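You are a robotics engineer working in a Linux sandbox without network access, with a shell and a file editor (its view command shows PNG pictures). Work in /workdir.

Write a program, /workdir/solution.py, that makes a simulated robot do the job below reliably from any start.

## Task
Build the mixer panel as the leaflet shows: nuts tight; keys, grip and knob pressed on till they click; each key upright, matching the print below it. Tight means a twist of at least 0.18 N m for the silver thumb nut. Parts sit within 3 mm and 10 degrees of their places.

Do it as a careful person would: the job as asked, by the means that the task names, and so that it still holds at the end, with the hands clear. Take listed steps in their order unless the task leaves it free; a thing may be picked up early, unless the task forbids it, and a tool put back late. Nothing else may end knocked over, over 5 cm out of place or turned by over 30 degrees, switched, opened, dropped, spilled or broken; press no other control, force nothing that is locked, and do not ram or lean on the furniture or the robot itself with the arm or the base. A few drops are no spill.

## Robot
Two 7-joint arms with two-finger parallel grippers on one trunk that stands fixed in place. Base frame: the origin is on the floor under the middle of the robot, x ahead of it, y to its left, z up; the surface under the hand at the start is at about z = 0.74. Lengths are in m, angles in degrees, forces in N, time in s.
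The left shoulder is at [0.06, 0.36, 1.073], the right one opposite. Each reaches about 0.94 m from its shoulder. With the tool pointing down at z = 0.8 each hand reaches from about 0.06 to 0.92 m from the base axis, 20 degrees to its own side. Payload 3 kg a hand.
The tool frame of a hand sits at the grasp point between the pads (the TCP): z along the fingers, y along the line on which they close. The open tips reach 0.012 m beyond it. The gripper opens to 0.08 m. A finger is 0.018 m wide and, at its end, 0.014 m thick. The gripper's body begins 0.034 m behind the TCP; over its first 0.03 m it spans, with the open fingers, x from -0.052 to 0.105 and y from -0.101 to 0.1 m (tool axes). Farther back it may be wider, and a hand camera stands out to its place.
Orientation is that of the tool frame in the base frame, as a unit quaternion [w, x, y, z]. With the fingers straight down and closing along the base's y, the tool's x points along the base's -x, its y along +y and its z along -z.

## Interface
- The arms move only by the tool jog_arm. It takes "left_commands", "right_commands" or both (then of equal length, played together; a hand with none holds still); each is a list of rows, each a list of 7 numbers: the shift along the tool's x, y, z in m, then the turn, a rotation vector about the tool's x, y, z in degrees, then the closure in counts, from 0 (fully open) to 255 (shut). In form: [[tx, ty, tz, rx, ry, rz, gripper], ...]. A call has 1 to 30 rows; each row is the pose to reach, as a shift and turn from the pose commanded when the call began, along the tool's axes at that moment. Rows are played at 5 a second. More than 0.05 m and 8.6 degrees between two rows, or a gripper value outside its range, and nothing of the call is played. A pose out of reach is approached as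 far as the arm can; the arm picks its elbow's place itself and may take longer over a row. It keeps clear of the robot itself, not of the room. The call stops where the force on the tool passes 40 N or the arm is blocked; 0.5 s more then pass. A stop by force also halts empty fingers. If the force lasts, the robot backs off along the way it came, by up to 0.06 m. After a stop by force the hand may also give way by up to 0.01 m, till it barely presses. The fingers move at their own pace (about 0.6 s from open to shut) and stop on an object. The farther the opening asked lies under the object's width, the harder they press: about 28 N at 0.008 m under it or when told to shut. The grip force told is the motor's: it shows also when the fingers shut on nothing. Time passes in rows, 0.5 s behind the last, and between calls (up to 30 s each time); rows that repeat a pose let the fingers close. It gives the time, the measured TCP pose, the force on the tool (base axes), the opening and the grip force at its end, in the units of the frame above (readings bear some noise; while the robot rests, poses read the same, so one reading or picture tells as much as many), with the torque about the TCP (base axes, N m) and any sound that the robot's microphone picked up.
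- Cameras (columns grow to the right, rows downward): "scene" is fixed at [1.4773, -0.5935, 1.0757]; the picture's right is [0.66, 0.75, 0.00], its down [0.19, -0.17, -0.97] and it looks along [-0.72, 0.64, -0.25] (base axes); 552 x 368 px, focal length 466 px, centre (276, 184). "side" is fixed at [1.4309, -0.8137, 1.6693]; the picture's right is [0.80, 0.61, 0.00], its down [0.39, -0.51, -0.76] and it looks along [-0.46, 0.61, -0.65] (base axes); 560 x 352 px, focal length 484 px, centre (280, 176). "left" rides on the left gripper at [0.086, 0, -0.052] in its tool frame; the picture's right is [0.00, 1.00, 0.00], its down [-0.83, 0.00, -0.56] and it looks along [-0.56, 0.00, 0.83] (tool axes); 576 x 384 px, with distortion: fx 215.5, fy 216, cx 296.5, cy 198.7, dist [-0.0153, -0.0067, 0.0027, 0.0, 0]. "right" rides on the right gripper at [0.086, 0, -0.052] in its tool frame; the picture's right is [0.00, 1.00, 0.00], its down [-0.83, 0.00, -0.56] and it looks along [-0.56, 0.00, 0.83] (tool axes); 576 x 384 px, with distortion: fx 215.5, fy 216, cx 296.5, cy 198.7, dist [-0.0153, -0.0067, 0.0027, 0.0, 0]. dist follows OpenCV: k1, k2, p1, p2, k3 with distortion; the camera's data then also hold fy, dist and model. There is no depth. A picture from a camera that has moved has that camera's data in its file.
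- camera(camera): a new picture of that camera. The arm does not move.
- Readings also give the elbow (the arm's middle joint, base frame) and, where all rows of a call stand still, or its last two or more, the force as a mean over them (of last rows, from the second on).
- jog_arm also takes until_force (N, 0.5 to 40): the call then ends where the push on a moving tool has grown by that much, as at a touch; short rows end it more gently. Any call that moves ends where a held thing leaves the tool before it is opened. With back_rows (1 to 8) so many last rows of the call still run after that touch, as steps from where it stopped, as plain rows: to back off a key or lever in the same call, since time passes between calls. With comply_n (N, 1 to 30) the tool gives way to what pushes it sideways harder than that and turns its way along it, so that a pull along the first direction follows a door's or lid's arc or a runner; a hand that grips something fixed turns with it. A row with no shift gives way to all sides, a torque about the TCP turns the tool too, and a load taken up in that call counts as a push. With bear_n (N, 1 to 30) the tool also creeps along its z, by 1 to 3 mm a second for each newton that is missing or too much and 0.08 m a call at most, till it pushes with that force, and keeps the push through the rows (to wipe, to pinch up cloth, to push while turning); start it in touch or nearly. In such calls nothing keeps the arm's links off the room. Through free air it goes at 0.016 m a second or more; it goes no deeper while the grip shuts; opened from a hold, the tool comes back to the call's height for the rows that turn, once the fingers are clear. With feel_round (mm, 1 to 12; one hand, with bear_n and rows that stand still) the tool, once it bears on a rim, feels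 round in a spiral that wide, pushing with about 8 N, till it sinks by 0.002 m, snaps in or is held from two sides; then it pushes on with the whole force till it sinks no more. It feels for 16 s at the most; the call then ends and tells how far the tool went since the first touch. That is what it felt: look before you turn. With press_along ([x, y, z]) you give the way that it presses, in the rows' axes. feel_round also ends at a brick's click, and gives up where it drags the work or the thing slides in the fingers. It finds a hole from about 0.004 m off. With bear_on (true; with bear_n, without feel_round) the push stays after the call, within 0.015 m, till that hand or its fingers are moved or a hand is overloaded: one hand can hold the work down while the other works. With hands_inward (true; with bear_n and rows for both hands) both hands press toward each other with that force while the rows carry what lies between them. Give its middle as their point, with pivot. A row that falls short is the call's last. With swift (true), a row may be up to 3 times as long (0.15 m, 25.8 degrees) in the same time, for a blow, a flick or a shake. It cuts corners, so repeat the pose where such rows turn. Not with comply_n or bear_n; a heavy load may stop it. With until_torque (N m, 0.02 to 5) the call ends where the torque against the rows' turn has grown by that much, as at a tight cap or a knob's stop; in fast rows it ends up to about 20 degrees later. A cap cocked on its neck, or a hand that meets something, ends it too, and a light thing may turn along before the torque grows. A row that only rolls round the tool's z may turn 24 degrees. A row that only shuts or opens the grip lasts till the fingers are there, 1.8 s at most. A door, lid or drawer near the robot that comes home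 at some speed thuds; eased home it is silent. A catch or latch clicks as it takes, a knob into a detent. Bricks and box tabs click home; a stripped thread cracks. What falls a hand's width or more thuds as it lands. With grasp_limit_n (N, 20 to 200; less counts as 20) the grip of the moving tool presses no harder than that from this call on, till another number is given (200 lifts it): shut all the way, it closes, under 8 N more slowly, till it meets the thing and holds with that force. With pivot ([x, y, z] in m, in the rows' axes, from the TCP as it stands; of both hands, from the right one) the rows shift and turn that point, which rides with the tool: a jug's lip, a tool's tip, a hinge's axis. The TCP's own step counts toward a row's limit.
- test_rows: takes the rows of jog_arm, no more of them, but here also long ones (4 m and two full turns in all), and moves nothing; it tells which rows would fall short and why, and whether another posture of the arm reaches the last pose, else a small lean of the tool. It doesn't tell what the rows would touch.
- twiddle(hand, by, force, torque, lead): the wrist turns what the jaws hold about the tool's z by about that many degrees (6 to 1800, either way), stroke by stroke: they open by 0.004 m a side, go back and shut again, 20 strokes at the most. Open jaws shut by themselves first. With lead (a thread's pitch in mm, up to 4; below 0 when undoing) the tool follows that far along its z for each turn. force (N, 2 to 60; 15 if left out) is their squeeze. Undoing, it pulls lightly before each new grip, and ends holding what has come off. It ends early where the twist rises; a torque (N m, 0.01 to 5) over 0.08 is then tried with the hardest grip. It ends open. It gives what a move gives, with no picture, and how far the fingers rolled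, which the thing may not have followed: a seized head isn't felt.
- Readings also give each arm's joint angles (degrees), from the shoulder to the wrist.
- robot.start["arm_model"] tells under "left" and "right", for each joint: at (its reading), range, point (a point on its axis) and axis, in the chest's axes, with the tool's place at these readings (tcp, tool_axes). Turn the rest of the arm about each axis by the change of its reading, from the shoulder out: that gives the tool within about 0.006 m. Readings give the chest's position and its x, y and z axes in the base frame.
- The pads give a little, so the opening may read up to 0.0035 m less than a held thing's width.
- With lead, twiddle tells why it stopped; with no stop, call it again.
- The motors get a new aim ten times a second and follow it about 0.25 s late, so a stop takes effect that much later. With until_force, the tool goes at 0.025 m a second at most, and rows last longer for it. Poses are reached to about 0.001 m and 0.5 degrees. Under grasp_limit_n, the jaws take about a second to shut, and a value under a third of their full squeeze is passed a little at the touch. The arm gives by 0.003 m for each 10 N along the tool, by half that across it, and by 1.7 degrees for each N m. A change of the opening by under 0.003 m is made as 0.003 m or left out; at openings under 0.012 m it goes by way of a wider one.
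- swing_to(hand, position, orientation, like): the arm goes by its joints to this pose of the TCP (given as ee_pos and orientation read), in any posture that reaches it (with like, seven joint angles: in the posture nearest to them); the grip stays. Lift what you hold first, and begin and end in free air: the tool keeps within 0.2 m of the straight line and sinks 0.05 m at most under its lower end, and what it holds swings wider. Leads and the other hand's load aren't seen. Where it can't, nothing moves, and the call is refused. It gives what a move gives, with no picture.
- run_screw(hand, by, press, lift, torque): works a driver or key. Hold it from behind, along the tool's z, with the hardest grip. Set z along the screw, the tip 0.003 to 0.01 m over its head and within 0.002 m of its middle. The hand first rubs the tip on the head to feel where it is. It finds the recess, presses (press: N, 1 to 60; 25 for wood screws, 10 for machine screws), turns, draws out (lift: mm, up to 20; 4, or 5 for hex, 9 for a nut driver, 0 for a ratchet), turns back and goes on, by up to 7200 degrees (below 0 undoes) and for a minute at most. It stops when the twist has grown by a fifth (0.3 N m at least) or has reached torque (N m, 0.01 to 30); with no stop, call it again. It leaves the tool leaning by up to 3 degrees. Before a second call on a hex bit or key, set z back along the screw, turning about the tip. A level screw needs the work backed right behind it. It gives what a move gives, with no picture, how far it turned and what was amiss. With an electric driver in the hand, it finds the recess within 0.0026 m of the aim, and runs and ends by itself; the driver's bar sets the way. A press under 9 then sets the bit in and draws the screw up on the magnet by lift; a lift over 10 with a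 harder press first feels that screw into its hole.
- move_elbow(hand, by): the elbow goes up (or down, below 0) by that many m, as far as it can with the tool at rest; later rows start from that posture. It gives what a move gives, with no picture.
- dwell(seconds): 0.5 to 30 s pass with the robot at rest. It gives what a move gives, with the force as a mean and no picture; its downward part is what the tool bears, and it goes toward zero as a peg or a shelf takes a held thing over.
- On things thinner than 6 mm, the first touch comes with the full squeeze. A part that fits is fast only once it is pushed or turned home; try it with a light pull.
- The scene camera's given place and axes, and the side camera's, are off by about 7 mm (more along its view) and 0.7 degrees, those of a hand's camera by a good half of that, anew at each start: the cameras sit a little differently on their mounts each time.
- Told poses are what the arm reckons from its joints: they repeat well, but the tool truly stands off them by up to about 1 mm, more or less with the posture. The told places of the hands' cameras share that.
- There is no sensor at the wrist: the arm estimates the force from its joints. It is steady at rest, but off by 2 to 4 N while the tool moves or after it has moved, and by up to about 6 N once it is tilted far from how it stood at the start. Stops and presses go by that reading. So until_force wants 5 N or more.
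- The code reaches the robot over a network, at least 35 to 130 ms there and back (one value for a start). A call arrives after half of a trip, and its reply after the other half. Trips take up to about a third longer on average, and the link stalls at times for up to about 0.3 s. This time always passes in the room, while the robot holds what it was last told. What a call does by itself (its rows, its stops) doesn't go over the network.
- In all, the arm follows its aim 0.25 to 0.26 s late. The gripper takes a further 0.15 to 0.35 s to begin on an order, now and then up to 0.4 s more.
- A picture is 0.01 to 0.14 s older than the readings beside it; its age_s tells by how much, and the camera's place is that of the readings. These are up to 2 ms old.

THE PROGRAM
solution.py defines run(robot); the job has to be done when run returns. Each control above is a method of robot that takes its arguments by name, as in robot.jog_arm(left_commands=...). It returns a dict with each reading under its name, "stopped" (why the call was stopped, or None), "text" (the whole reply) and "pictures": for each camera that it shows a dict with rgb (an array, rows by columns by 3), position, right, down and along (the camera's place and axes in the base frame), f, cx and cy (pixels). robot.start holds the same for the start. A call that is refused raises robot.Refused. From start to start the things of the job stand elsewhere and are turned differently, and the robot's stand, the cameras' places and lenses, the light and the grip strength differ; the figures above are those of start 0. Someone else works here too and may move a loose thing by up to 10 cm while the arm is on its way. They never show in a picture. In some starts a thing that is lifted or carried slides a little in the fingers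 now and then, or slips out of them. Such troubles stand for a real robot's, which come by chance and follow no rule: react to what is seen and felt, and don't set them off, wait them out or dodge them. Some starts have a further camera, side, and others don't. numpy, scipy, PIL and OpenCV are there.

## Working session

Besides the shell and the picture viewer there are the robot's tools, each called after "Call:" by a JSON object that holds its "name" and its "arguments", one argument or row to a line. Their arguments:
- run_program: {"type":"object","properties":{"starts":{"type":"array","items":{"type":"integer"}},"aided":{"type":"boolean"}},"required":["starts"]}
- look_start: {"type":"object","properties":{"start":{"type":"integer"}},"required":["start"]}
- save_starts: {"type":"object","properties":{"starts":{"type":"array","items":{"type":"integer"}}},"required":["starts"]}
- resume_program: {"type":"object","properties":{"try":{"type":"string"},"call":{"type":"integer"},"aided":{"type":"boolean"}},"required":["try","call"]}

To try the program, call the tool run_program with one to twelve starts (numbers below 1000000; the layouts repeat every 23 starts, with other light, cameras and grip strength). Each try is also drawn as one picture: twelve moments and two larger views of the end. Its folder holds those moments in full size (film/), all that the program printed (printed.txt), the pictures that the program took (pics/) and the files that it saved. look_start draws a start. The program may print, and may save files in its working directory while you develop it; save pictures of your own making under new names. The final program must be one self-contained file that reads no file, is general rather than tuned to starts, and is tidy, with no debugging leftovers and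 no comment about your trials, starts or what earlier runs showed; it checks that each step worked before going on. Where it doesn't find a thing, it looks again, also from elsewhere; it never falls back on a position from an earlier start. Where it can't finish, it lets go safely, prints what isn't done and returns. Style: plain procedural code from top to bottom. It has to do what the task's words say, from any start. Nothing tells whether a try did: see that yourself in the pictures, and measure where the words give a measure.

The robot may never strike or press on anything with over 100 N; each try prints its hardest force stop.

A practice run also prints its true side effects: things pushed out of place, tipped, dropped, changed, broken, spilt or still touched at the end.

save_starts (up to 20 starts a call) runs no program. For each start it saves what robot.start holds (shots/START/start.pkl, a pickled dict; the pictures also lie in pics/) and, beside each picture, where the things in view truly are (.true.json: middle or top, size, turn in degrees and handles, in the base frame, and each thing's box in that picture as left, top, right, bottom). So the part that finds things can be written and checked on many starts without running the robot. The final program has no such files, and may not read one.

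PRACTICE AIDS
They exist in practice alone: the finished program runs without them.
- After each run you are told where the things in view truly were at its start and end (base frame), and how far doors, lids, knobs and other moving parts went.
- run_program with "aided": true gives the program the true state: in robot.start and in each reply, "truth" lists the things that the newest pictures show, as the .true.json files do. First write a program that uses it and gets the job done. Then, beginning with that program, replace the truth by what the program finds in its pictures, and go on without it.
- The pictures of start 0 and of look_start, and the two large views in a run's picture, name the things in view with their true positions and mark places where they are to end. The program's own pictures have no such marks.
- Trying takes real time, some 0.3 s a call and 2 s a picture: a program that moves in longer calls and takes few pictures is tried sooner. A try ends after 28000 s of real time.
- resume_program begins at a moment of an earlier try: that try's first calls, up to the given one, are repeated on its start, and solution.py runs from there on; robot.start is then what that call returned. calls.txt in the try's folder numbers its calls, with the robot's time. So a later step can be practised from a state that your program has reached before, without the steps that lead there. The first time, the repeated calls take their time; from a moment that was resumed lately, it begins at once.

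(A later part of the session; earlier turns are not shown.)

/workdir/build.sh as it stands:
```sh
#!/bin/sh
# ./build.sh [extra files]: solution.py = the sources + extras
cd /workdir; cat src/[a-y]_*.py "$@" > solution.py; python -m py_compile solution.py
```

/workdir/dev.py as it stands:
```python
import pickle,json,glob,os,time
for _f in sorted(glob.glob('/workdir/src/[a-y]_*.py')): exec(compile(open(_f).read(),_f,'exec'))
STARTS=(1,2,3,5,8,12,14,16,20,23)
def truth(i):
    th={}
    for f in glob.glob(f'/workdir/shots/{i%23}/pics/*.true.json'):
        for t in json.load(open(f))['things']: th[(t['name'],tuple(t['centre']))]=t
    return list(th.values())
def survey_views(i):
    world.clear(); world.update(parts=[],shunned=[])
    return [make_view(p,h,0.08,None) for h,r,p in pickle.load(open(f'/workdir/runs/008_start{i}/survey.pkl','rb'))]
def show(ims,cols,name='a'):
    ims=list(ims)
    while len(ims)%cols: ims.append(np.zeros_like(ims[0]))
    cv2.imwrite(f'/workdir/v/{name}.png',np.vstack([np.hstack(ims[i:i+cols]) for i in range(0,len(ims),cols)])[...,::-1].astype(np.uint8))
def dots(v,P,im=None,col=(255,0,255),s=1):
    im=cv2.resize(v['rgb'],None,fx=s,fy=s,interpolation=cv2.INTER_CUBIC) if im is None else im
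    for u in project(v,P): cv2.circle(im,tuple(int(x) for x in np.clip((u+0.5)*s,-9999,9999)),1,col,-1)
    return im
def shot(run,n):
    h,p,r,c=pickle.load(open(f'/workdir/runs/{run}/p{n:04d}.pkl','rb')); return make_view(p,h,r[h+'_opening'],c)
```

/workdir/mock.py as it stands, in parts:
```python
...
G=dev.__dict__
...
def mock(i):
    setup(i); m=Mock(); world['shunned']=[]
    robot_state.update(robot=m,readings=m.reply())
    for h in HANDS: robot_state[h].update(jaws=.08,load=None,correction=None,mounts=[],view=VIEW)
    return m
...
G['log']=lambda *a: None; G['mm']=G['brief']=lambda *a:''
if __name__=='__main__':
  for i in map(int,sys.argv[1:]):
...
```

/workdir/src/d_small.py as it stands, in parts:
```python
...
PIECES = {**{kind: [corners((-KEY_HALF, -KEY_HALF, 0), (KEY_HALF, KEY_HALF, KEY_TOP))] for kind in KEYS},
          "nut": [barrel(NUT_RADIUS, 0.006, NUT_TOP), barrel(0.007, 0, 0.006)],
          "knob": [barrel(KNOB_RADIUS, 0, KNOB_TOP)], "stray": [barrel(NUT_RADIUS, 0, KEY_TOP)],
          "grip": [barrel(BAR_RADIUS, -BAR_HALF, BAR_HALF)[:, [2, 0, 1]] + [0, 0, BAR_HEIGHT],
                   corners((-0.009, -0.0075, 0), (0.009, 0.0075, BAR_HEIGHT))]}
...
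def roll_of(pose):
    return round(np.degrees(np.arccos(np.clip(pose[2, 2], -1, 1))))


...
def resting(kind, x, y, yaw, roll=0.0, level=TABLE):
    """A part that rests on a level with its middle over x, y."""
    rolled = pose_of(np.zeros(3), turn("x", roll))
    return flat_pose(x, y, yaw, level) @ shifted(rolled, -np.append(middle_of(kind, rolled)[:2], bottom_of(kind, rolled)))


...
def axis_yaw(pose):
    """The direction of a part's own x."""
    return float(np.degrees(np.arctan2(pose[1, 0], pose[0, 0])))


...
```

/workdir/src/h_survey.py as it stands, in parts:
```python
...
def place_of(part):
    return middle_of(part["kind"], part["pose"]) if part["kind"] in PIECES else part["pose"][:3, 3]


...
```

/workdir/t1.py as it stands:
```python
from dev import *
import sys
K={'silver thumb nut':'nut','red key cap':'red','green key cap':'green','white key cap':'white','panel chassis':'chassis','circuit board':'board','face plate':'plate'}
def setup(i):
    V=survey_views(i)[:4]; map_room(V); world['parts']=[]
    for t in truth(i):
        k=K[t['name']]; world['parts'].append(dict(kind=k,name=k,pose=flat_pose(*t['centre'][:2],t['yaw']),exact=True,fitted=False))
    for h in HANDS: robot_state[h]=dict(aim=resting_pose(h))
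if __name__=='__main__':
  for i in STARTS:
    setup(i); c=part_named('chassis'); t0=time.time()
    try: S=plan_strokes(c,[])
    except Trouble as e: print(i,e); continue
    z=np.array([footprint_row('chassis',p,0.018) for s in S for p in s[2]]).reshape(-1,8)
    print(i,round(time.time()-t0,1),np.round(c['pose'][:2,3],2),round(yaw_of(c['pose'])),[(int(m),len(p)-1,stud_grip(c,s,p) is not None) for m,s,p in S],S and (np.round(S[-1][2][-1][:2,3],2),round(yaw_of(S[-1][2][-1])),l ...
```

View /workdir/v/map1.png

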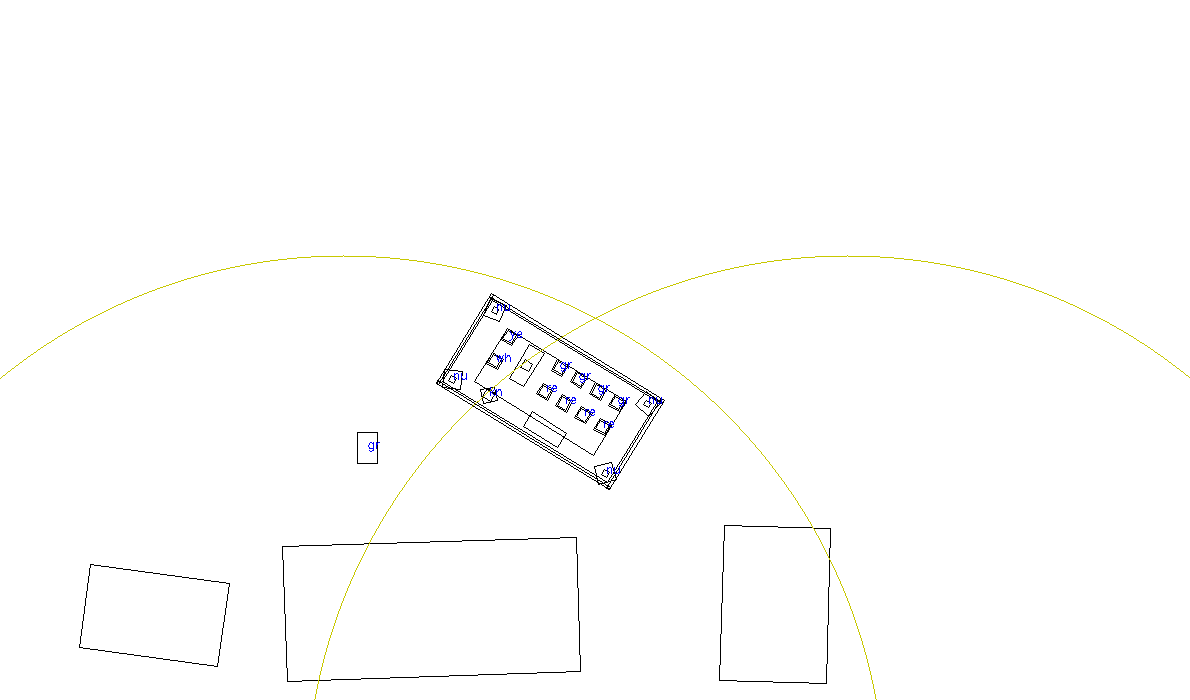

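```bash
cd /workdir; pkill -f t4.py; cat >> mock.py <<'E'
_put=put_down
def _pd(part,target):
    _put(part,target)
    if part['kind'] in PIECES and not part['exact']:
        r={10:0,22:0,0:0,45:45,112:90,107:90}[roll_of(target)]
        part['pose']=resting(part['kind'],*place_of(part)[:2],axis_yaw(part['pose']),r)
G['put_down']=_pd
E
python3 - <<'E'
s=open('/workdir/mock.py').read()
i=s.index("if __name__=='__main__':"); j=s.index("_put=put_down")
open('/workdir/mock.py','w').write(s[:i]+s[j:])
E
(timeout 550 python3 t4.py 1 > v/m1.txt 2>&1 &); (timeout 550 python3 t4.py 2 > v/m2.txt 2>&1 &) ; sleep 200; cat v/m1.txt v/m2.txt
```

```text
1 [0.64 0.06] 58 calls 352 takes 29 45s cha4/8 red2/2 red2/3 gre2/2 yel2/3 whi2/3 gri3/5
2 [0.71 0.03] -99 calls 428 takes 32 54s cha7/18 pla2/3 red3/3 red3/4 gre2/3 gri2/3
```

```bash
cd /workdir; ./build.sh src/z_dev.py; cp -r src bak/src_0115; (timeout 3000 python3 t4.py 3 5 8 12 14 16 20 23 > v/m3.txt 2>&1 &)
```

```text
(no output)
```

Call:
{"name": "run_program", "arguments": {
  "starts": [0,11,13,15,17,18,21,22]
}}

```text
start 0: the program ran to its end; ended at 915 s after 288 calls; force stops 0; side effects: none; picture: runs/020_start0/film.png
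truly, at the start (base frame, m): panel chassis middle [0.771, 0.117, 0.76], turned 91.0 degrees; circuit board middle [0.87, -0.233, 0.763], turned 46.0 degrees; face plate middle [0.888, 0.472, 0.752], turned 136.0 degrees; silver thumb nut middle [0.542, 0.353, 0.748], turned -43.0 degrees; silver thumb nut middle [0.571, 0.087, 0.748], turned 155.0 degrees; silver thumb nut middle [0.65, 0.301, 0.748], turned -2.0 degrees; silver thumb nut middle [0.533, 0.487, 0.748], turned 114.0 degrees; red key cap middle [0.632, -0.089, 0.748], turned 114.0 degrees; red key cap middle [0.565, -0.214, 0.748], turned 177.0 degrees; red key cap middle [0.589, 0.031, 0.748], turned 153.0 degrees; red key cap middle [0.634, 0.081, 0.748], turned 138.0 degrees; green key cap middle [0.635, -0.041, 0.748], turned -115.0 degrees; green key cap middle [0.569, 0.203, 0.748], turned -141.0 degrees; green key cap middle [0.604, -0.357, 0.748], turned 45.0 degrees; green key cap middle [0.612, -0.185, 0.748], turned 154.0 degrees; white key cap middle [0.632, -0.141, 0.748], turned -104.0 degrees
truly, at the end (base frame, m): panel chassis middle [0.686, 0.007, 0.76], turned 86.0 degrees; circuit board middle [0.687, 0.007, 0.781], turned 85.0 degrees; face plate middle [0.687, 0.008, 0.778], turned 86.0 degrees; silver thumb nut middle [0.542, 0.353, 0.748], turned -43.0 degrees; silver thumb nut middle [0.619, -0.116, 0.778], turned 87.0 degrees; silver thumb nut middle [0.734, -0.125, 0.777], turned -24.0 degrees; silver thumb nut middle [0.533, 0.487, 0.748], turned 114.0 degrees; red key cap middle [0.664, -0.396, 0.748], turned 90.0 degrees; red key cap middle [0.565, -0.214, 0.748], turned 177.0 degrees; red key cap middle [0.71, 0.339, 0.748], turned -1.0 degrees; red key cap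 middle [0.605, 0.414, 0.748], turned 180.0 degrees; green key cap middle [0.621, -0.244, 0.748], turned 165.0 degrees; green key cap middle [0.649, 0.37, 0.748], turned 30.0 degrees; green key cap middle [0.604, -0.357, 0.748], turned 45.0 degrees; green key cap middle [0.612, -0.185, 0.748], turned 154.0 degrees; white key cap middle [0.711, -0.441, 0.748], turned -180.0 degrees
the nut does not come tight
the left hand finds no clear way
the left hand finds no clear way
the left hand finds no clear way
the left hand finds no clear way
the left hand finds no clear way
giving up. Not done: tightening nut 2, tightening nut 3, tightening nut 4, pressing on a red part, pressing on a red part, pressing on a red part, pressing on a red part, pressing on a green part, pressing on a green part, pressing on a green part, pressing on a green part, pressing on a yellow part, pressing on a white part, pressing on a knob part, pressing on a grip part.
the left hand finds no clear way
steps 5 calls 288

start 11: the program ran to its end; ended at 2196 s after 782 calls; force stops 0; side effects: none; picture: runs/020_start11/film.png
truly, at the start (base frame, m): panel chassis middle [0.715, -0.032, 0.76], turned -177.0 degrees; circuit board middle [0.728, -0.352, 0.763], turned 68.0 degrees; face plate middle [0.696, 0.339, 0.752], turned -3.0 degrees; silver thumb nut middle [0.549, 0.102, 0.748], turned 177.0 degrees; silver thumb nut middle [0.719, 0.18, 0.748], turned 0.0 degrees; silver thumb nut middle [0.816, 0.124, 0.748], turned 41.0 degrees; silver thumb nut middle [0.482, 0.403, 0.748], turned 139.0 degrees; red key cap middle [0.479, -0.364, 0.748], turned 83.0 degrees; red key cap middle [0.466, -0.258, 0.748], turned 5.0 degrees; red key cap middle [0.533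, -0.341, 0.748], turned 127.0 degrees; red key cap middle [0.495, 0.065, 0.748], turned 5.0 degrees; green key cap middle [0.68, -0.151, 0.748], turned -13.0 degrees; green key cap middle [0.555, -0.193, 0.748], turned 82.0 degrees; green key cap middle [0.554, -0.396, 0.748], turned -147.0 degrees; green key cap middle [0.53, -0.255, 0.748], turned 12.0 degrees; white key cap middle [0.458, -0.304, 0.748], turned -174.0 degrees
truly, at the end (base frame, m): panel chassis middle [0.656, 0.129, 0.76], turned 162.0 degrees; circuit board middle [0.656, 0.128, 0.781], turned 162.0 degrees; face plate middle [0.656, 0.129, 0.778], turned 162.0 degrees; silver thumb nut middle [0.553, 0.224, 0.777], turned 175.0 degrees; silver thumb nut middle [0.796, 0.144, 0.777], turned -11.0 degrees; silver thumb nut middle [0.759, 0.033, 0.777], turned 36.0 degrees; silver thumb nut middle [0.516, 0.114, 0.777], turned 154.0 degrees; red key cap middle [0.74, 0.096, 0.775], turned 161.0 degrees; red key cap middle [0.71, 0.106, 0.775], turned 161.0 degrees; red key cap middle [0.679, 0.116, 0.775], turned 161.0 degrees; red key cap middle [0.649, 0.127, 0.775], turned 162.0 degrees; green key cap middle [0.753, 0.134, 0.775], turned 161.0 degrees; green key cap middle [0.722, 0.144, 0.775], turned 161.0 degrees; green key cap middle [0.692, 0.154, 0.775], turned 161.0 degrees; green key cap middle [0.662, 0.165, 0.775], turned 161.0 degrees; white key cap middle [0.569, 0.153, 0.775], turned 161.0 degrees
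the nut has left the fingers
the right hand finds no clear way
something is in the way at the grip
something is in the way at the grip
steps 20 calls 782

start 13: the program ran to its end; ended at 533 s after 237 calls; force stops 0; side effects: none; picture: runs/020_start13/film.png
truly, at the start (base frame, m): panel chassis middle [0.782, 0.171, 0.76], turned -162.0 degrees; circuit board middle [0.775, -0.243, 0.763], turned 130.0 degrees; face plate middle [0.693, 0.443, 0.752], turned -16.0 degrees; silver thumb nut middle [0.494, 0.375, 0.748], turned -114.0 degrees; silver thumb nut middle [0.556, 0.029, 0.748], turned -65.0 degrees; silver thumb nut middle [0.485, 0.188, 0.748], turned -86.0 degrees; silver thumb nut middle [0.554, 0.102, 0.748], turned 142.0 degrees; red key cap middle [0.568, -0.147, 0.748], turned -118.0 degrees; red key cap middle [0.463, -0.2, 0.748], turned -4.0 degrees; red key cap middle [0.562, -0.393, 0.748], turned -84.0 degrees; red key cap middle [0.505, -0.032, 0.748], turned 143.0 degrees; green key cap middle [0.358, -0.157, 0.748], turned -139.0 degrees; green key cap middle [0.657, -0.008, 0.748], turned 121.0 degrees; green key cap middle [0.589, -0.019, 0.748], turned 81.0 degrees; green key cap middle [0.583, -0.072, 0.748], turned 89.0 degrees; white key cap middle [0.525, -0.203, 0.748], turned 82.0 degrees
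truly, at the end (base frame, m): panel chassis middle [0.717, 0.179, 0.76], turned -146.0 degrees; circuit board middle [0.775, -0.243, 0.763], turned 130.0 degrees; face plate middle [0.693, 0.443, 0.752], turned -16.0 degrees; silver thumb nut middle [0.494, 0.375, 0.748], turned -114.0 degrees; silver thumb nut middle [0.556, 0.029, 0.748], turned -65.0 degrees; silver thumb nut middle [0.574, 0.295, 0.748], turned 68.0 degrees; silver thumb nut middle [0.65, -0.08, 0.748], turned 127.0 degrees; red key cap middle [0.568, -0.147, 0.748], turned -118.0 degrees; red key cap middle [0.463, -0.2, 0.748], turned -4.0 degrees; red key cap middle [0.562, -0.393, 0.748], turned -84.0 degrees; red key cap middle [0.505, -0.032, 0.748], turned 143.0 degrees; green key cap middle [0.358, -0.157, 0.748], turned -139.0 degrees; green key cap middle [0.657, -0.008, 0.748], turned 121.0 degrees; green key cap middle [0.589, -0.019, 0.748], turned 81.0 degrees; green key cap middle [0.583, -0.072, 0.748], turned 89.0 degrees; white key cap middle [0.525, -0.203, 0.748], turned 82.0 degrees
a knob part is not where it was
something is in the way at the chassis' stud
something is in the way at the chassis' stud
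something is in the way at the chassis' stud
something is in the way at the chassis' stud
something is in the way at the chassis' stud
giving up. Not done: placing the chassis, fitting the board, fitting the plate, tightening nut 1, tightening nut 2, tightening nut 3, tightening nut 4, pressing on a red part, pressing on a red part, pressing on a red part, pressing on a red part, pressing on a green part, pressing on a green part, pressing on a green part, pressing on a green part, pressing on a yellow part, pressing on a white part, pressing on a knob part, pressing on a grip part.
steps 1 calls 237

start 15: the program ran to its end; ended at 613 s after 259 calls; force stops 1, the hardest at 40 N; side effects: none; picture: runs/020_start15/film.png
truly, at the start (base frame, m): panel chassis middle [0.843, -0.09, 0.76], turned 165.0 degrees; circuit board middle [0.9, -0.354, 0.763], turned 15.0 degrees; face plate middle [0.817, 0.241, 0.752], turned -7.0 degrees; silver thumb nut middle [0.693, 0.082, 0.748], turned 159.0 degrees; silver thumb nut middle [0.562, 0.109, 0.748], turned 85.0 degrees; silver thumb nut middle [0.589, 0.042, 0.748], turned -12.0 degrees; silver thumb nut middle [0.523, 0.235, 0.748], turned 144.0 degrees; red key cap middle [0.658, -0.345, 0.748], turned -148.0 degrees; red key cap middle [0.491, -0.391, 0.748], turned 21.0 degrees; red key cap middle [0.564, -0.119, 0.748], turned -85.0 degrees; red key cap middle [0.664, -0.449, 0.748], turned -47.0 degrees; green key cap middle [0.596, -0.28, 0.748], turned -120.0 degrees; green key cap middle [0.74, 0.09, 0.748], turned 69.0 degrees; green key cap middle [0.715, -0.231, 0.748], turned -2.0 degrees; green key cap middle [0.674, -0.261, 0.748], turned -145.0 degrees; white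 key cap middle [0.638, -0.095, 0.748], turned 58.0 degrees
truly, at the end (base frame, m): panel chassis middle [0.81, -0.014, 0.76], turned 136.0 degrees; circuit board middle [0.9, -0.354, 0.763], turned 15.0 degrees; face plate middle [0.817, 0.241, 0.752], turned -7.0 degrees; silver thumb nut middle [0.62, 0.204, 0.748], turned 160.0 degrees; silver thumb nut middle [0.553, 0.121, 0.752], turned 31.0 degrees; silver thumb nut middle [0.589, 0.042, 0.748], turned -12.0 degrees; silver thumb nut middle [0.523, 0.235, 0.748], turned 144.0 degrees; red key cap middle [0.658, -0.345, 0.748], turned -148.0 degrees; red key cap middle [0.491, -0.391, 0.748], turned 21.0 degrees; red key cap middle [0.59, -0.349, 0.748], turned 105.0 degrees; red key cap middle [0.664, -0.449, 0.748], turned -47.0 degrees; green key cap middle [0.596, -0.28, 0.748], turned -120.0 degrees; green key cap middle [0.74, 0.384, 0.748], turned 90.0 degrees; green key cap middle [0.715, -0.231, 0.748], turned -2.0 degrees; green key cap middle [0.674, -0.261, 0.748], turned -145.0 degrees; white key cap middle [0.638, -0.095, 0.748], turned 58.0 degrees
the left hand was stopped on its way: stopped in row 4 (left hand): the held thing left the tool; the commanded pose is now the measured one
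something is in the way at the chassis' stud
something is in the way at the chassis' stud
something is in the way at the chassis' stud
something is in the way at the chassis' stud
something is in the way at the chassis' stud
giving up. Not done: placing the chassis, fitting the board, fitting the plate, tightening nut 1, tightening nut 2, tightening nut 3, tightening nut 4, pressing on a red part, pressing on a red part, pressing on a red part, pressing on a red part, pressing on a green part, pressing on a green part, pressing on a green part, pressing on a green part, pressing on a yellow part, pressing on a white part, pressing on a knob part, pressing on a grip part.
steps 1 calls 259

start 17: the program ran to its end; ended at 2001 s after 668 calls; force stops 2, the hardest at 40 N; side effects: none; picture: runs/020_start17/film.png
truly, at the start (base frame, m): panel chassis middle [0.827, -0.006, 0.76], turned 132.0 degrees; circuit board middle [0.769, -0.379, 0.763], turned 83.0 degrees; face plate middle [0.835, 0.281, 0.752], turned 172.0 degrees; silver thumb nut middle [0.594, -0.068, 0.748], turned -121.0 degrees; silver thumb nut middle [0.647, 0.187, 0.748], turned 84.0 degrees; silver thumb nut middle [0.632, 0.252, 0.748], turned -57.0 degrees; silver thumb nut middle [0.643, 0.467, 0.748], turned -56.0 degrees; red key cap middle [0.595, -0.128, 0.748], turned 100.0 degrees; red key cap middle [0.431, -0.263, 0.748], turned -123.0 degrees; red key cap middle [0.588, -0.343, 0.748], turned -115.0 degrees; red key cap middle [0.545, 0.041, 0.748], turned -57.0 degrees; green key cap middle [0.642, -0.288, 0.748], turned -89.0 degrees; green key cap middle [0.507, -0.314, 0.748], turned -57.0 degrees; green key cap middle [0.593, -0.394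, 0.748], turned -18.0 degrees; green key cap middle [0.526, -0.18, 0.748], turned -13.0 degrees; white key cap middle [0.535, -0.386, 0.748], turned 2.0 degrees
truly, at the end (base frame, m): panel chassis middle [0.7, -0.028, 0.76], turned 95.0 degrees; circuit board middle [0.701, -0.027, 0.781], turned 95.0 degrees; face plate middle [0.7, -0.027, 0.778], turned 94.0 degrees; silver thumb nut middle [0.768, -0.151, 0.777], turned -148.0 degrees; silver thumb nut middle [0.653, -0.16, 0.777], turned 52.0 degrees; silver thumb nut middle [0.747, 0.104, 0.777], turned -72.0 degrees; silver thumb nut middle [0.631, 0.095, 0.777], turned -108.0 degrees; red key cap middle [0.704, -0.117, 0.775], turned 95.0 degrees; red key cap middle [0.702, -0.085, 0.775], turned 95.0 degrees; red key cap middle [0.699, -0.054, 0.775], turned 94.0 degrees; red key cap middle [0.696, -0.022, 0.775], turned 95.0 degrees; green key cap middle [0.744, -0.114, 0.775], turned 95.0 degrees; green key cap middle [0.742, -0.082, 0.775], turned 95.0 degrees; green key cap middle [0.739, -0.05, 0.775], turned 95.0 degrees; green key cap middle [0.736, -0.018, 0.775], turned 94.0 degrees; white key cap middle [0.689, 0.062, 0.775], turned 94.0 degrees
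the red 4 lies otherwise than planned
the green 3 does not click
no hand can bring the grip to its place
something is in the way at the grip
steps 20 calls 668

start 18: the program ran to its end; ended at 2189 s after 814 calls; force stops 0; side effects: none; picture: runs/020_start18/film.png
truly, at the start (base frame, m): panel chassis middle [0.845, 0.011, 0.76], turned -83.0 degrees; circuit board middle [0.832, -0.403, 0.763], turned 73.0 degrees; face plate middle [0.81, 0.332, 0.752], turned 40.0 degrees; silver thumb nut middle [0.585, -0.002, 0.748], turned 62.0 degrees; silver thumb nut middle [0.722, 0.062, 0.748], turned -98.0 degrees; silver thumb nut middle [0.473, 0.29, 0.748], turned -147.0 degrees; silver thumb nut middle [0.659, 0.003, 0.748], turned 140.0 degrees; red key cap middle [0.561, -0.233, 0.748], turned 177.0 degrees; red key cap middle [0.788, -0.178, 0.748], turned 170.0 degrees; red key cap middle [0.601, -0.234, 0.748], turned 111.0 degrees; red key cap middle [0.686, -0.129, 0.748], turned -15.0 degrees; green key cap middle [0.656, -0.332, 0.748], turned 179.0 degrees; green key cap middle [0.536, -0.416, 0.748], turned -157.0 degrees; green key cap middle [0.666, -0.213, 0.748], turned 54.0 degrees; green key cap middle [0.742, -0.208, 0.748], turned -99.0 degrees; white key cap middle [0.642, -0.049, 0.748], turned 68.0 degrees
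truly, at the end (base frame, m): panel chassis middle [0.699, 0.005, 0.76], turned -96.0 degrees; circuit board middle [0.7, 0.006, 0.781], turned -96.0 degrees; face plate middle [0.7, 0.006, 0.778], turned -96.0 degrees; silver thumb nut middle [0.653, 0.138, 0.777], turned 76.0 degrees; silver thumb nut middle [0.744, -0.128, 0.777], turned 170.0 degrees; silver thumb nut middle [0.629, -0.116, 0.777], turned -149.0 degrees; silver thumb nut middle [0.769, 0.127, 0.777], turned -177.0 degrees; red key cap middle [0.712, 0.095, 0.775], turned -95.0 degrees; red key cap middle [0.709, 0.063, 0.775], turned -96.0 degrees; red key cap middle [0.706, 0.031, 0.775], turned -96.0 degrees; red key cap middle [0.703, -0.001, 0.775], turned -95.0 degrees; green key cap middle [0.673, 0.099, 0.775], turned -95.0 degrees; green key cap middle [0.67, 0.067, 0.775], turned -95.0 degrees; green key cap middle [0.666, 0.035, 0.775], turned -95.0 degrees; green key cap middle [0.663, 0.003, 0.775], turned -96.0 degrees; white key cap middle [0.695, -0.084, 0.775], turned -96.0 degrees
the panel is not where it was
the left hand was stopped on its way: stopped in row 5 (left hand): the held thing left the tool; the commanded pose is now the measured one
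the left hand was stopped on its way: stopped in row 19 (left hand): the held thing left the tool; the commanded pose is now the measured one
a white part is not where it was
steps 20 calls 814

start 21: the program ran to its end; ended at 2050 s after 696 calls; force stops 0; side effects: none; picture: runs/020_start21/film.png
truly, at the start (base frame, m): panel chassis middle [0.701, -0.065, 0.76], turned -87.0 degrees; circuit board middle [0.81, -0.449, 0.763], turned 54.0 degrees; face plate middle [0.816, 0.323, 0.752], turned -84.0 degrees; silver thumb nut middle [0.622, 0.224, 0.748], turned -28.0 degrees; silver thumb nut middle [0.538, 0.256, 0.748], turned 173.0 degrees; silver thumb nut middle [0.841, -0.008, 0.748], turned -70.0 degrees; silver thumb nut middle [0.533, 0.196, 0.748], turned 138.0 degrees; red key cap middle [0.629, -0.388, 0.748], turned -35.0 degrees; red key cap middle [0.555, -0.274, 0.748], turned 75.0 degrees; red key cap middle [0.51, -0.382, 0.748], turned -39.0 degrees; red key cap middle [0.604, -0.493, 0.748], turned -86.0 degrees; green key cap middle [0.722, -0.254, 0.748], turned -67.0 degrees; green key cap middle [0.861, -0.103, 0.748], turned 30.0 degrees; green key cap middle [0.609, -0.337, 0.748], turned 5.0 degrees; green key cap middle [0.59, -0.211, 0.748], turned -104.0 degrees; white key cap middle [0.541, -0.501, 0.748], turned 121.0 degrees
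truly, at the end (base frame, m): panel chassis middle [0.686, -0.026, 0.76], turned -85.0 degrees; circuit board middle [0.687, -0.025, 0.781], turned -85.0 degrees; face plate middle [0.686, -0.026, 0.778], turned -86.0 degrees; silver thumb nut middle [0.734, 0.106, 0.777], turned -63.0 degrees; silver thumb nut middle [0.754, -0.149, 0.777], turned 104.0 degrees; silver thumb nut middle [0.618, 0.097, 0.777], turned 83.0 degrees; silver thumb nut middle [0.639, -0.158, 0.777], turned -28.0 degrees; red key cap middle [0.684, 0.065, 0.775], turned -86.0 degrees; red key cap middle [0.686, 0.033, 0.775], turned -86.0 degrees; red key cap middle [0.689, 0.001, 0.775], turned -86.0 degrees; red key cap middle [0.691, -0.031, 0.775], turned -86.0 degrees; green key cap middle [0.644, 0.062, 0.775], turned -86.0 degrees; green key cap middle [0.646, 0.03, 0.775], turned -86.0 degrees; green key cap middle [0.649, -0.002, 0.775], turned -86.0 degrees; green key cap middle [0.652, -0.034, 0.775], turned -86.0 degrees; white key cap middle [0.698, -0.114, 0.775], turned -86.0 degrees
the yellow does not click
the white does not click
steps 20 calls 696

start 22: the program ran to its end; ended at 2195 s after 777 calls; force stops 0; side effects: none; picture: runs/020_start22/film.png
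truly, at the start (base frame, m): panel chassis middle [0.736, 0.081, 0.76], turned 80.0 degrees; circuit board middle [0.891, -0.281, 0.763], turned 44.0 degrees; face plate middle [0.807, 0.418, 0.752], turned -67.0 degrees; silver thumb nut middle [0.549, 0.03, 0.748], turned 88.0 degrees; silver thumb nut middle [0.477, 0.401, 0.748], turned 89.0 degrees; silver thumb nut middle [0.578, -0.035, 0.748], turned 155.0 degrees; silver thumb nut middle [0.637, 0.3, 0.748], turned 19.0 degrees; red key cap middle [0.568, -0.371, 0.748], turned -48.0 degrees; red key cap middle [0.703, -0.205, 0.748], turned 101.0 degrees; red key cap middle [0.612, -0.143, 0.748], turned 137.0 degrees; red key cap middle [0.535, -0.087, 0.748], turned 36.0 degrees; green key cap middle [0.453, -0.259, 0.748], turned 157.0 degrees; green key cap middle [0.666, -0.362, 0.748], turned 173.0 degrees; green key cap middle [0.576, -0.294, 0.748], turned 68.0 degrees; green key cap middle [0.666, -0.13, 0.748], turned 48.0 degrees; white key cap middle [0.577, -0.217, 0.748], turned 155.0 degrees
truly, at the end (base frame, m): panel chassis middle [0.697, 0.078, 0.76], turned 93.0 degrees; circuit board middle [0.698, 0.077, 0.781], turned 93.0 degrees; face plate middle [0.698, 0.077, 0.778], turned 93.0 degrees; silver thumb nut middle [0.762, -0.047, 0.777], turned -61.0 degrees; silver thumb nut middle [0.633, 0.203, 0.777], turned -117.0 degrees; silver thumb nut middle [0.646, -0.053, 0.777], turned 131.0 degrees; silver thumb nut middle [0.749, 0.209, 0.777], turned 0.0 degrees; red key cap middle [0.699, -0.013, 0.775], turned 93.0 degrees; red key cap middle [0.698, 0.019, 0.775], turned 93.0 degrees; red key cap middle [0.696, 0.051, 0.775], turned 93.0 degrees; red key cap middle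 [0.694, 0.083, 0.775], turned 93.0 degrees; green key cap middle [0.739, -0.011, 0.775], turned 93.0 degrees; green key cap middle [0.737, 0.021, 0.775], turned 93.0 degrees; green key cap middle [0.736, 0.053, 0.775], turned 93.0 degrees; green key cap middle [0.734, 0.085, 0.775], turned 93.0 degrees; white key cap middle [0.69, 0.167, 0.775], turned 93.0 degrees
the panel is not where it was
the chassis is not where it was
the red 3 does not click
the red 3 does not click
the red 3 does not click
the red 3 does not click
the red 1 lies otherwise than planned
the green 4 does not click
no hand can bring the grip to its place
no hand can bring the grip to its place
steps 20 calls 777
```

```bash
cd /workdir; cat v/m3.txt; cat lg.sh; ./lg.sh runs/020_start0 '' 230 | tail -62
```

```text
3 [ 0.7  -0.29] -124 calls 376 takes 30 55s cha6/17 pla3/7 nut2/3 kno2/2 gri3/6
5 [0.7  0.01] 81 calls 386 takes 31 76s cha8/32 nut2/4 red2/8 red2/3 yel2/3 gri2/3
8 [ 0.41 -0.14] -28 calls 265 takes 21 66s cha0/2 red2/6 red2/8 gri2/13
12 [ 0.75 -0.28] 96 calls 513 takes 43 137s cha4/36 boa3/7 pla3/13 nut7/27 [a small part can't be moved out of the way] nut2/3 nut2/6 red2/2 red2/6 red2/5 gre2/2 yel2/3 whi2/6 kno2/2 gri3/10
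14 [ 0.55 -0.14] 162 calls 273 takes 22 54s cha0/1 gre2/3 whi2/5 gri3/8
16 [0.73 0.37] -77 calls 470 takes 34 150s cha3/84 boa3/8 red2/5 red2/4 red2/3 gre2/4 gre2/5 gre2/5 gre2/4 yel2/3 whi2/3 gri3/6
20 [0.71 0.1 ] -100 calls 384 takes 29 64s cha5/12 pla2/4 red2/2 gre2/2 gre2/19 [no hand can bring the green 2 to its place] gre2/3 gri2/3
23 [0.7  0.01] 86 calls 386 takes 31 54s cha7/13 red2/3 red2/3 gre2/3 yel2/2 kno2/4 [no hand can bring the knob to its place] gri2/4
#!/bin/sh
grep -E "${2:-TROUBLE|Error|leant|Traceback|STOP [^t]|STOP the [^ft]|STOP the force on the tool p}" $1/log.txt | sed -E "s/[a-z]* joints allow a turn about the tool.s z of: [^|]*\|//; s/; the commanded pose (is|now)[a-z',' ]*//g; s/ \{'(stop|the r|the l|finger|sound).*//; s/'press_along': [^]]*\]//; s/stopped in row ([0-9]+) \([a-z]* hand\)/r\1/; s/the force on the tool changed by as much as was asked/touch/; s/_attempt\///; s/attempt\///g; s/\/g\//\//g" | grep -vE "^ +r[0-9]+: touch" | cut -c1-${3:-230}
[190 418s] jog_arm right 12 drag_closer/lower {'until_force': 6} [773.1, -250.8, 755.6] F [-1.3, -0.9, 0.3] o 0.0799 0.0 STOP r11: touch{'stopped in row 11 (right hand)': "the force on the tool changed by as much as was asked"}
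[210 456s] jog_arm right 11 fit_flat/lower {'until_force': 8} [699.1, 57.0, 799.4] F [-0.9, -0.2, 0.1] o 0.0241 27.9 STOP r5: touch{'stopped in row 5 (right hand)': "the force on the tool changed by as much as was asked"}
[234 520s] jog_arm left 13 fit_flat/lower {'until_force': 8} [639.8, 5.4, 799.0] F [-1.7, 0.3, -2.1] o 0.0261 27.9 STOP r9: touch{'stopped in row 9 (left hand)': "the force on the tool changed by as much as was asked"}
[235 522s] jog_arm left 8 fit_flat/bear_down {'bear_n': 10, , 'feel_round': 3} [639.3, 4.6, 783.8] F [-1.2, -0.5, -1.6] o 0.0261 28.2 STOP r8: it sank and bears again, or is held from two sides{'the left tool went since the first 
[254 564s] jog_arm left 7 put_nut_on/lower {'until_force': 8} [735.6, -124.2, 799.8] F [-3.3, -0.4, -0.9] o 0.0248 28.6 STOP r4: touch{'stopped in row 4 (left hand)': "the force on the tool changed by as much as was asked"}
[255 566s] jog_arm left 8 screw_on/put_nut_on/bear_down {'bear_n': 8, , 'feel_round': 3} [731.2, -124.6, 793.6] F [-2.6, -0.6, 1.4] o 0.0231 23.9 STOP r8: it sank and bears again, or is held from two sides{'the left tool went sinc
[279 774s] jog_arm left 7 put_nut_on/lower {'until_force': 8} [621.3, -115.6, 799.6] F [-2.5, 0.6, 1.2] o 0.0248 28.2 STOP r3: touch{'stopped in row 3 (left hand)': "the force on the tool changed by as much as was asked"}
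[280 775s] jog_arm left 8 screw_on/put_nut_on/bear_down {'bear_n': 8, , 'feel_round': 3} [619.5, -116.5, 792.8] F [-2.1, 1.1, 2.1] o 0.0248 28.4 STOP r8: it sank and bears again, or is held from two sides{'the left tool went since
[287 913s] TROUBLE the nut does not come tight screw_on
[287 913s] TROUBLE the left hand finds no clear way g/search/overview/travel
[287 913s] TROUBLE the left hand finds no clear way g/search/overview/travel
[287 913s] TROUBLE the left hand finds no clear way g/search/overview/travel
[287 913s] TROUBLE the left hand finds no clear way g/search/overview/travel
[287 913s] TROUBLE the left hand finds no clear way g/search/overview/travel
[287 913s] TROUBLE giving up. Not done: tightening nut 2, tightening nut 3, tightening nut 4, pressing on a red part, pressing on a red part, pressing on a red part, pressing on a red part, pressing on a green part, pressing on a 
[287 913s] TROUBLE the left hand finds no clear way run/travel
```

```bash
cd /workdir; sed -n 175,330p src/k_shift.py
```

```text
    """States as points whose distance tells how far the studs have to go."""
    return np.c_[states[:, :2], 0.14 * np.cos(states[:, 2]), 0.14 * np.sin(states[:, 2])]


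def dragged(states, studs, pulls):
    """The states after these studs are pulled a short way: the chassis trails like a sledge on a rope."""
    for _ in range(2):
        cos, sin = np.cos(states[:, 2]), np.sin(states[:, 2])
        lever = np.c_[cos * studs[:, 0] - sin * studs[:, 1], sin * studs[:, 0] + cos * studs[:, 1]]
        yaw = states[:, 2] + (lever[:, 0] * pulls[:, 1] - lever[:, 1] * pulls[:, 0]) / 2 / (SLIDING_RADIUS ** 2 + (lever ** 2).sum(1))
        cos, sin = np.cos(yaw), np.sin(yaw)
        states = np.c_[states[:, :2] + lever + pulls / 2
                       - np.c_[cos * studs[:, 0] - sin * studs[:, 1], sin * studs[:, 0] + cos * studs[:, 1]], yaw]
    return states


def plan_strokes(chassis, banned):
    """Pulls on the studs that bring the chassis into reach: for each the stud and the poses on the way."""
    start = np.array([[*chassis["pose"][:2, 3], np.radians(yaw_of(chassis["pose"]))]])
    best = (drawbacks(start, -0.004)[0] - 1, [])
    if best[0] < 1:
        return []
    fixtures = room_map(fixture_rows())
    rim = outline(0, 0, *HALF_SIZE["chassis"], 0, 0.04)[:, :2].tolist() + (np.sign(STUDS) * HALF_SIZE["chassis"]).tolist()
    room = np.minimum(room_map(solid_rows(chassis)), world["inland"])
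    needed = np.minimum(0.02, cell_values(room, placed(start, rim))[0] - 0.004)
    goals = np.stack(np.meshgrid(np.arange(0.3, 0.85, 0.01), np.arange(-0.5, 0.5, 0.02), np.radians(range(0, 360, 6))), -1)
    goals = goals.reshape(-1, 3)[cell_values(room, placed(goals.reshape(-1, 3), rim)).min(1) > 0.02]
    goals = KDTree(np.c_[spread(goals), drawbacks(goals, 0.002).clip(0, 300) / 35])
    small = np.array([place_of(part)[:2] for part in loose_parts()]).reshape(-1, 2)
    moves = np.array([(*stud, *(STROKE_STEP * heading(angle)[:2])) for stud in STUDS for angle in range(0, 360, 20)])
    beam, paths, costs, touched = start, [[]], np.zeros(1), np.zeros((1, len(small)), bool)
    for depth in range(9):
        parent, move = (index.ravel() for index in np.indices((len(beam), len(moves))))
        states, cost, swept, ends = beam[parent], costs[parent] + 1, touched[parent], []
        first = placed(states, STUDS)[np.arange(len(move)), move // 18]
        for count in range(1, 13):
            states = dragged(states, moves[move, :2], moves[move, 2:])
            stud = first + count * moves[move, 2:]
            reach = np.min([np.maximum(stretch(hand, first), stretch(hand, stud)) for hand in HANDS], 0)
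            good = (cell_values(room, placed(states, rim)) > needed).all(1) & (reach < 0.835) & (stud[:, 0] > 0.25) \
                & (np.minimum(cell_values(fixtures, stud), cell_values(fixtures, first)) > 0.045)
            if depth == 0:
                good &= ~np.isin(move, banned)
            swept = swept | (np.abs(local_places(states, small)) - HALF_SIZE["chassis"] < 0.035).all(-1)
            parent, move, states, cost, swept, first, reach = (
                column[good] for column in (parent, move, states, cost, swept, first, reach))
            ends.append((parent, move, np.full(len(move), count), states, cost + 0.04 * count + 8 * (reach - 0.78).clip(0), swept))
        parent, move, count, states, cost, swept = (np.concatenate(column) for column in zip(*ends))
        if not len(states):
            break
        total = cost + 0.8 * swept.sum(1) + drawbacks(states, 0.002)
        if total.min() < best[0]:
            k = np.argmin(total)
            best = (total[k], paths[parent[k]] + [(move[k], count[k])])
        if cost.min() + 1 + 0.8 * swept[np.argmin(total)].sum() > best[0]:
            break
        order = np.argsort(cost + 0.4 * swept.sum(1) + 35 * goals.query(np.c_[spread(states), np.zeros(len(states))])[0])
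        keep = order[np.sort(np.unique((states[order] / [0.02, 0.02, 0.08]).round(), axis=0, return_index=True)[1])[:200]]
        beam, costs, touched = states[keep], cost[keep], swept[keep]
        paths = [paths[parent[k]] + [(move[k], count[k])] for k in keep]
    if best[0] == np.inf:
        raise NoWay("the chassis can't be brought into reach")
    strokes, state = [], start
    for move, count in best[1]:
        poses = [flat_pose(*state[0, :2], np.degrees(state[0, 2]))]
        for _ in range(count):
            state = dragged(state, moves[[move], :2], moves[[move], 2:])
            poses.append(flat_pose(*state[0, :2], np.degrees(state[0, 2])))
        strokes.append((move, moves[move, :2], poses))
    return strokes


def hook_for(stud):
    """The tool's height and the jaws' opening for pulling at a stud. The jaws stay loose: a pinched stud jams."""
    if nut_on(stud):
        return 0.047, 2 * NUT_RADIUS + 0.006
    return (0.0445 if part_named("plate")["fitted"] else 0.038), 0.013


def stud_grip(stud, poses):
    """A hand and its poses for pulling a stud along; None if no hand can."""
    moving = [part for part in world["parts"] if part["fitted"] or part["kind"] == "chassis"]
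    others, choices, (height, opening) = obstacles(*moving), [], hook_for(stud)
    own = [boxes_of(*(part_rows({**part, "pose": pose @ inverse(panel()) @ part["pose"]}) for part in moving)) for pose in poses]
    way = unit(apply(poses[-1], [*stud, 0]) - apply(poses[0], [*stud, 0]))
    for hand, yaw, pitch in itertools.product(HANDS, range(0, 360, 15), (0, -15, 20, 32)):
        dip = 0.009 * abs(np.sin(np.radians(pitch))) * part_named("plate")["fitted"]
        tools = [tool_pose(apply(pose, [*stud, height - 0.005 + dip]), yaw, pitch) @ pose_of([0, 0, -0.005]) for pose in poses]
        arms = [posture(hand, tool) for tool in (tools[0], tools[-1])]
        along_pads = abs(way @ heading(yaw))
        if all(arms) and abs(arms[0]["roll"] - arms[1]["roll"]) < 120:
            choices.append((max(arm["strain"] for arm in arms) + abs(pitch) / 20 + effort(hand, tools[0]) / 4
                            + 4 * along_pads ** 2, hand, tools))
    for _, hand, tools in sorted(choices, key=lambda choice: choice[0]):
        if all(clearance(hand, tool, opening + 0.011, rows) > -0.0005 and clearance(hand, tool, opening + 0.011, others) > 0.004
               for tool, rows in zip(tools, own)):
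            return hand, tools
    return None


def corridor(part):
    """The poses through which the board or the plate may have to come closer."""
    hand = min(HANDS, key=lambda hand: stretch(hand, place_of(part)))
    way = max(0.0, stretch(hand, apply(part["pose"], [*HANDLES[part["kind"]], 0])) - 0.77)
    return [shifted(part["pose"], -share * way * heading(bearing(hand, place_of(part)))) for share in (0, 0.5, 1)]


def corridors():
    return boxes_of([footprint_row(part["kind"], pose) for part in flats_left() for pose in corridor(part)])


def wedged(pose, parts=None):
    """The small parts that would lie in a narrow gap between a fixture and the chassis at this pose."""
    return [part for part in parts or loose_parts()
            if distances(place_of(part)[None], boxes_of(fixture_rows())).min(initial=1) < 0.05
            and distances(place_of(part)[None], boxes_of([footprint_row("chassis", pose)])).min() < 0.09]


def bring_chassis():
    """Slide the chassis, a stud at a time, to where the hands reach what is to be done next."""
    chassis, banned = part_named("chassis"), []
    for _ in range(30):
        strokes = plan_strokes(chassis, banned)
        if not strokes:
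            return
        move, stud, poses = strokes[0]
        zone = np.array([footprint_row("chassis", pose, 0.018) for pose in poses[1:]])
        reserved = boxes_of([footprint_row("chassis", pose, 0.025) for stroke in strokes for pose in stroke[2]], corridors())
        for part in wedged(poses[-1]) + wedged(strokes[-1][2][-1]):
            if wedged(poses[-1], [part]) + wedged(strokes[-1][2][-1], [part]) and confirm(part):
                set_aside(part, reserved, prices_near(place_of(part)))
        clear_out(zone, reserved)
        grip = stud_grip(stud, poses)
        if grip is None:
            banned.append(move)
            continue
        (hand, tools), opening = grip, hook_for(stud)[1]
        inspect_panel([hand], tools[0])
        if gap(panel(), poses[0])[0] > 0.006 or gap(panel(), poses[0])[1] > 2:
            continue
        start = shifted(tools[0], apply(panel(), [*stud, 0]) - apply(poses[0], [*stud, 0]))
        travel(hand, raised(start, 0.03), opening + 0.011)
        if lower(hand, start, 0, 12) > 0.003:
            raise Moved("something is in the way at the chassis' stud")
        set_jaws(hand, opening)
        way = line(start, shifted(tools[-1], 0.003 * unit((tools[-1] - start)[:3, 3])), 0.008)
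        play(hand, line(start, way[0], 0.003) + way[1:] + way[-1:])
        move_panel(poses[np.argmin([gap(tool, tcp(hand))[0] for tool in tools])])
        set_jaws(hand, opening + 0.011)
        slide(hand, raised(robot_state[hand]["aim"], 0.035))
        inspect_panel([hand])
        banned = []
    raise Trouble("the chassis does not come into reach")
```

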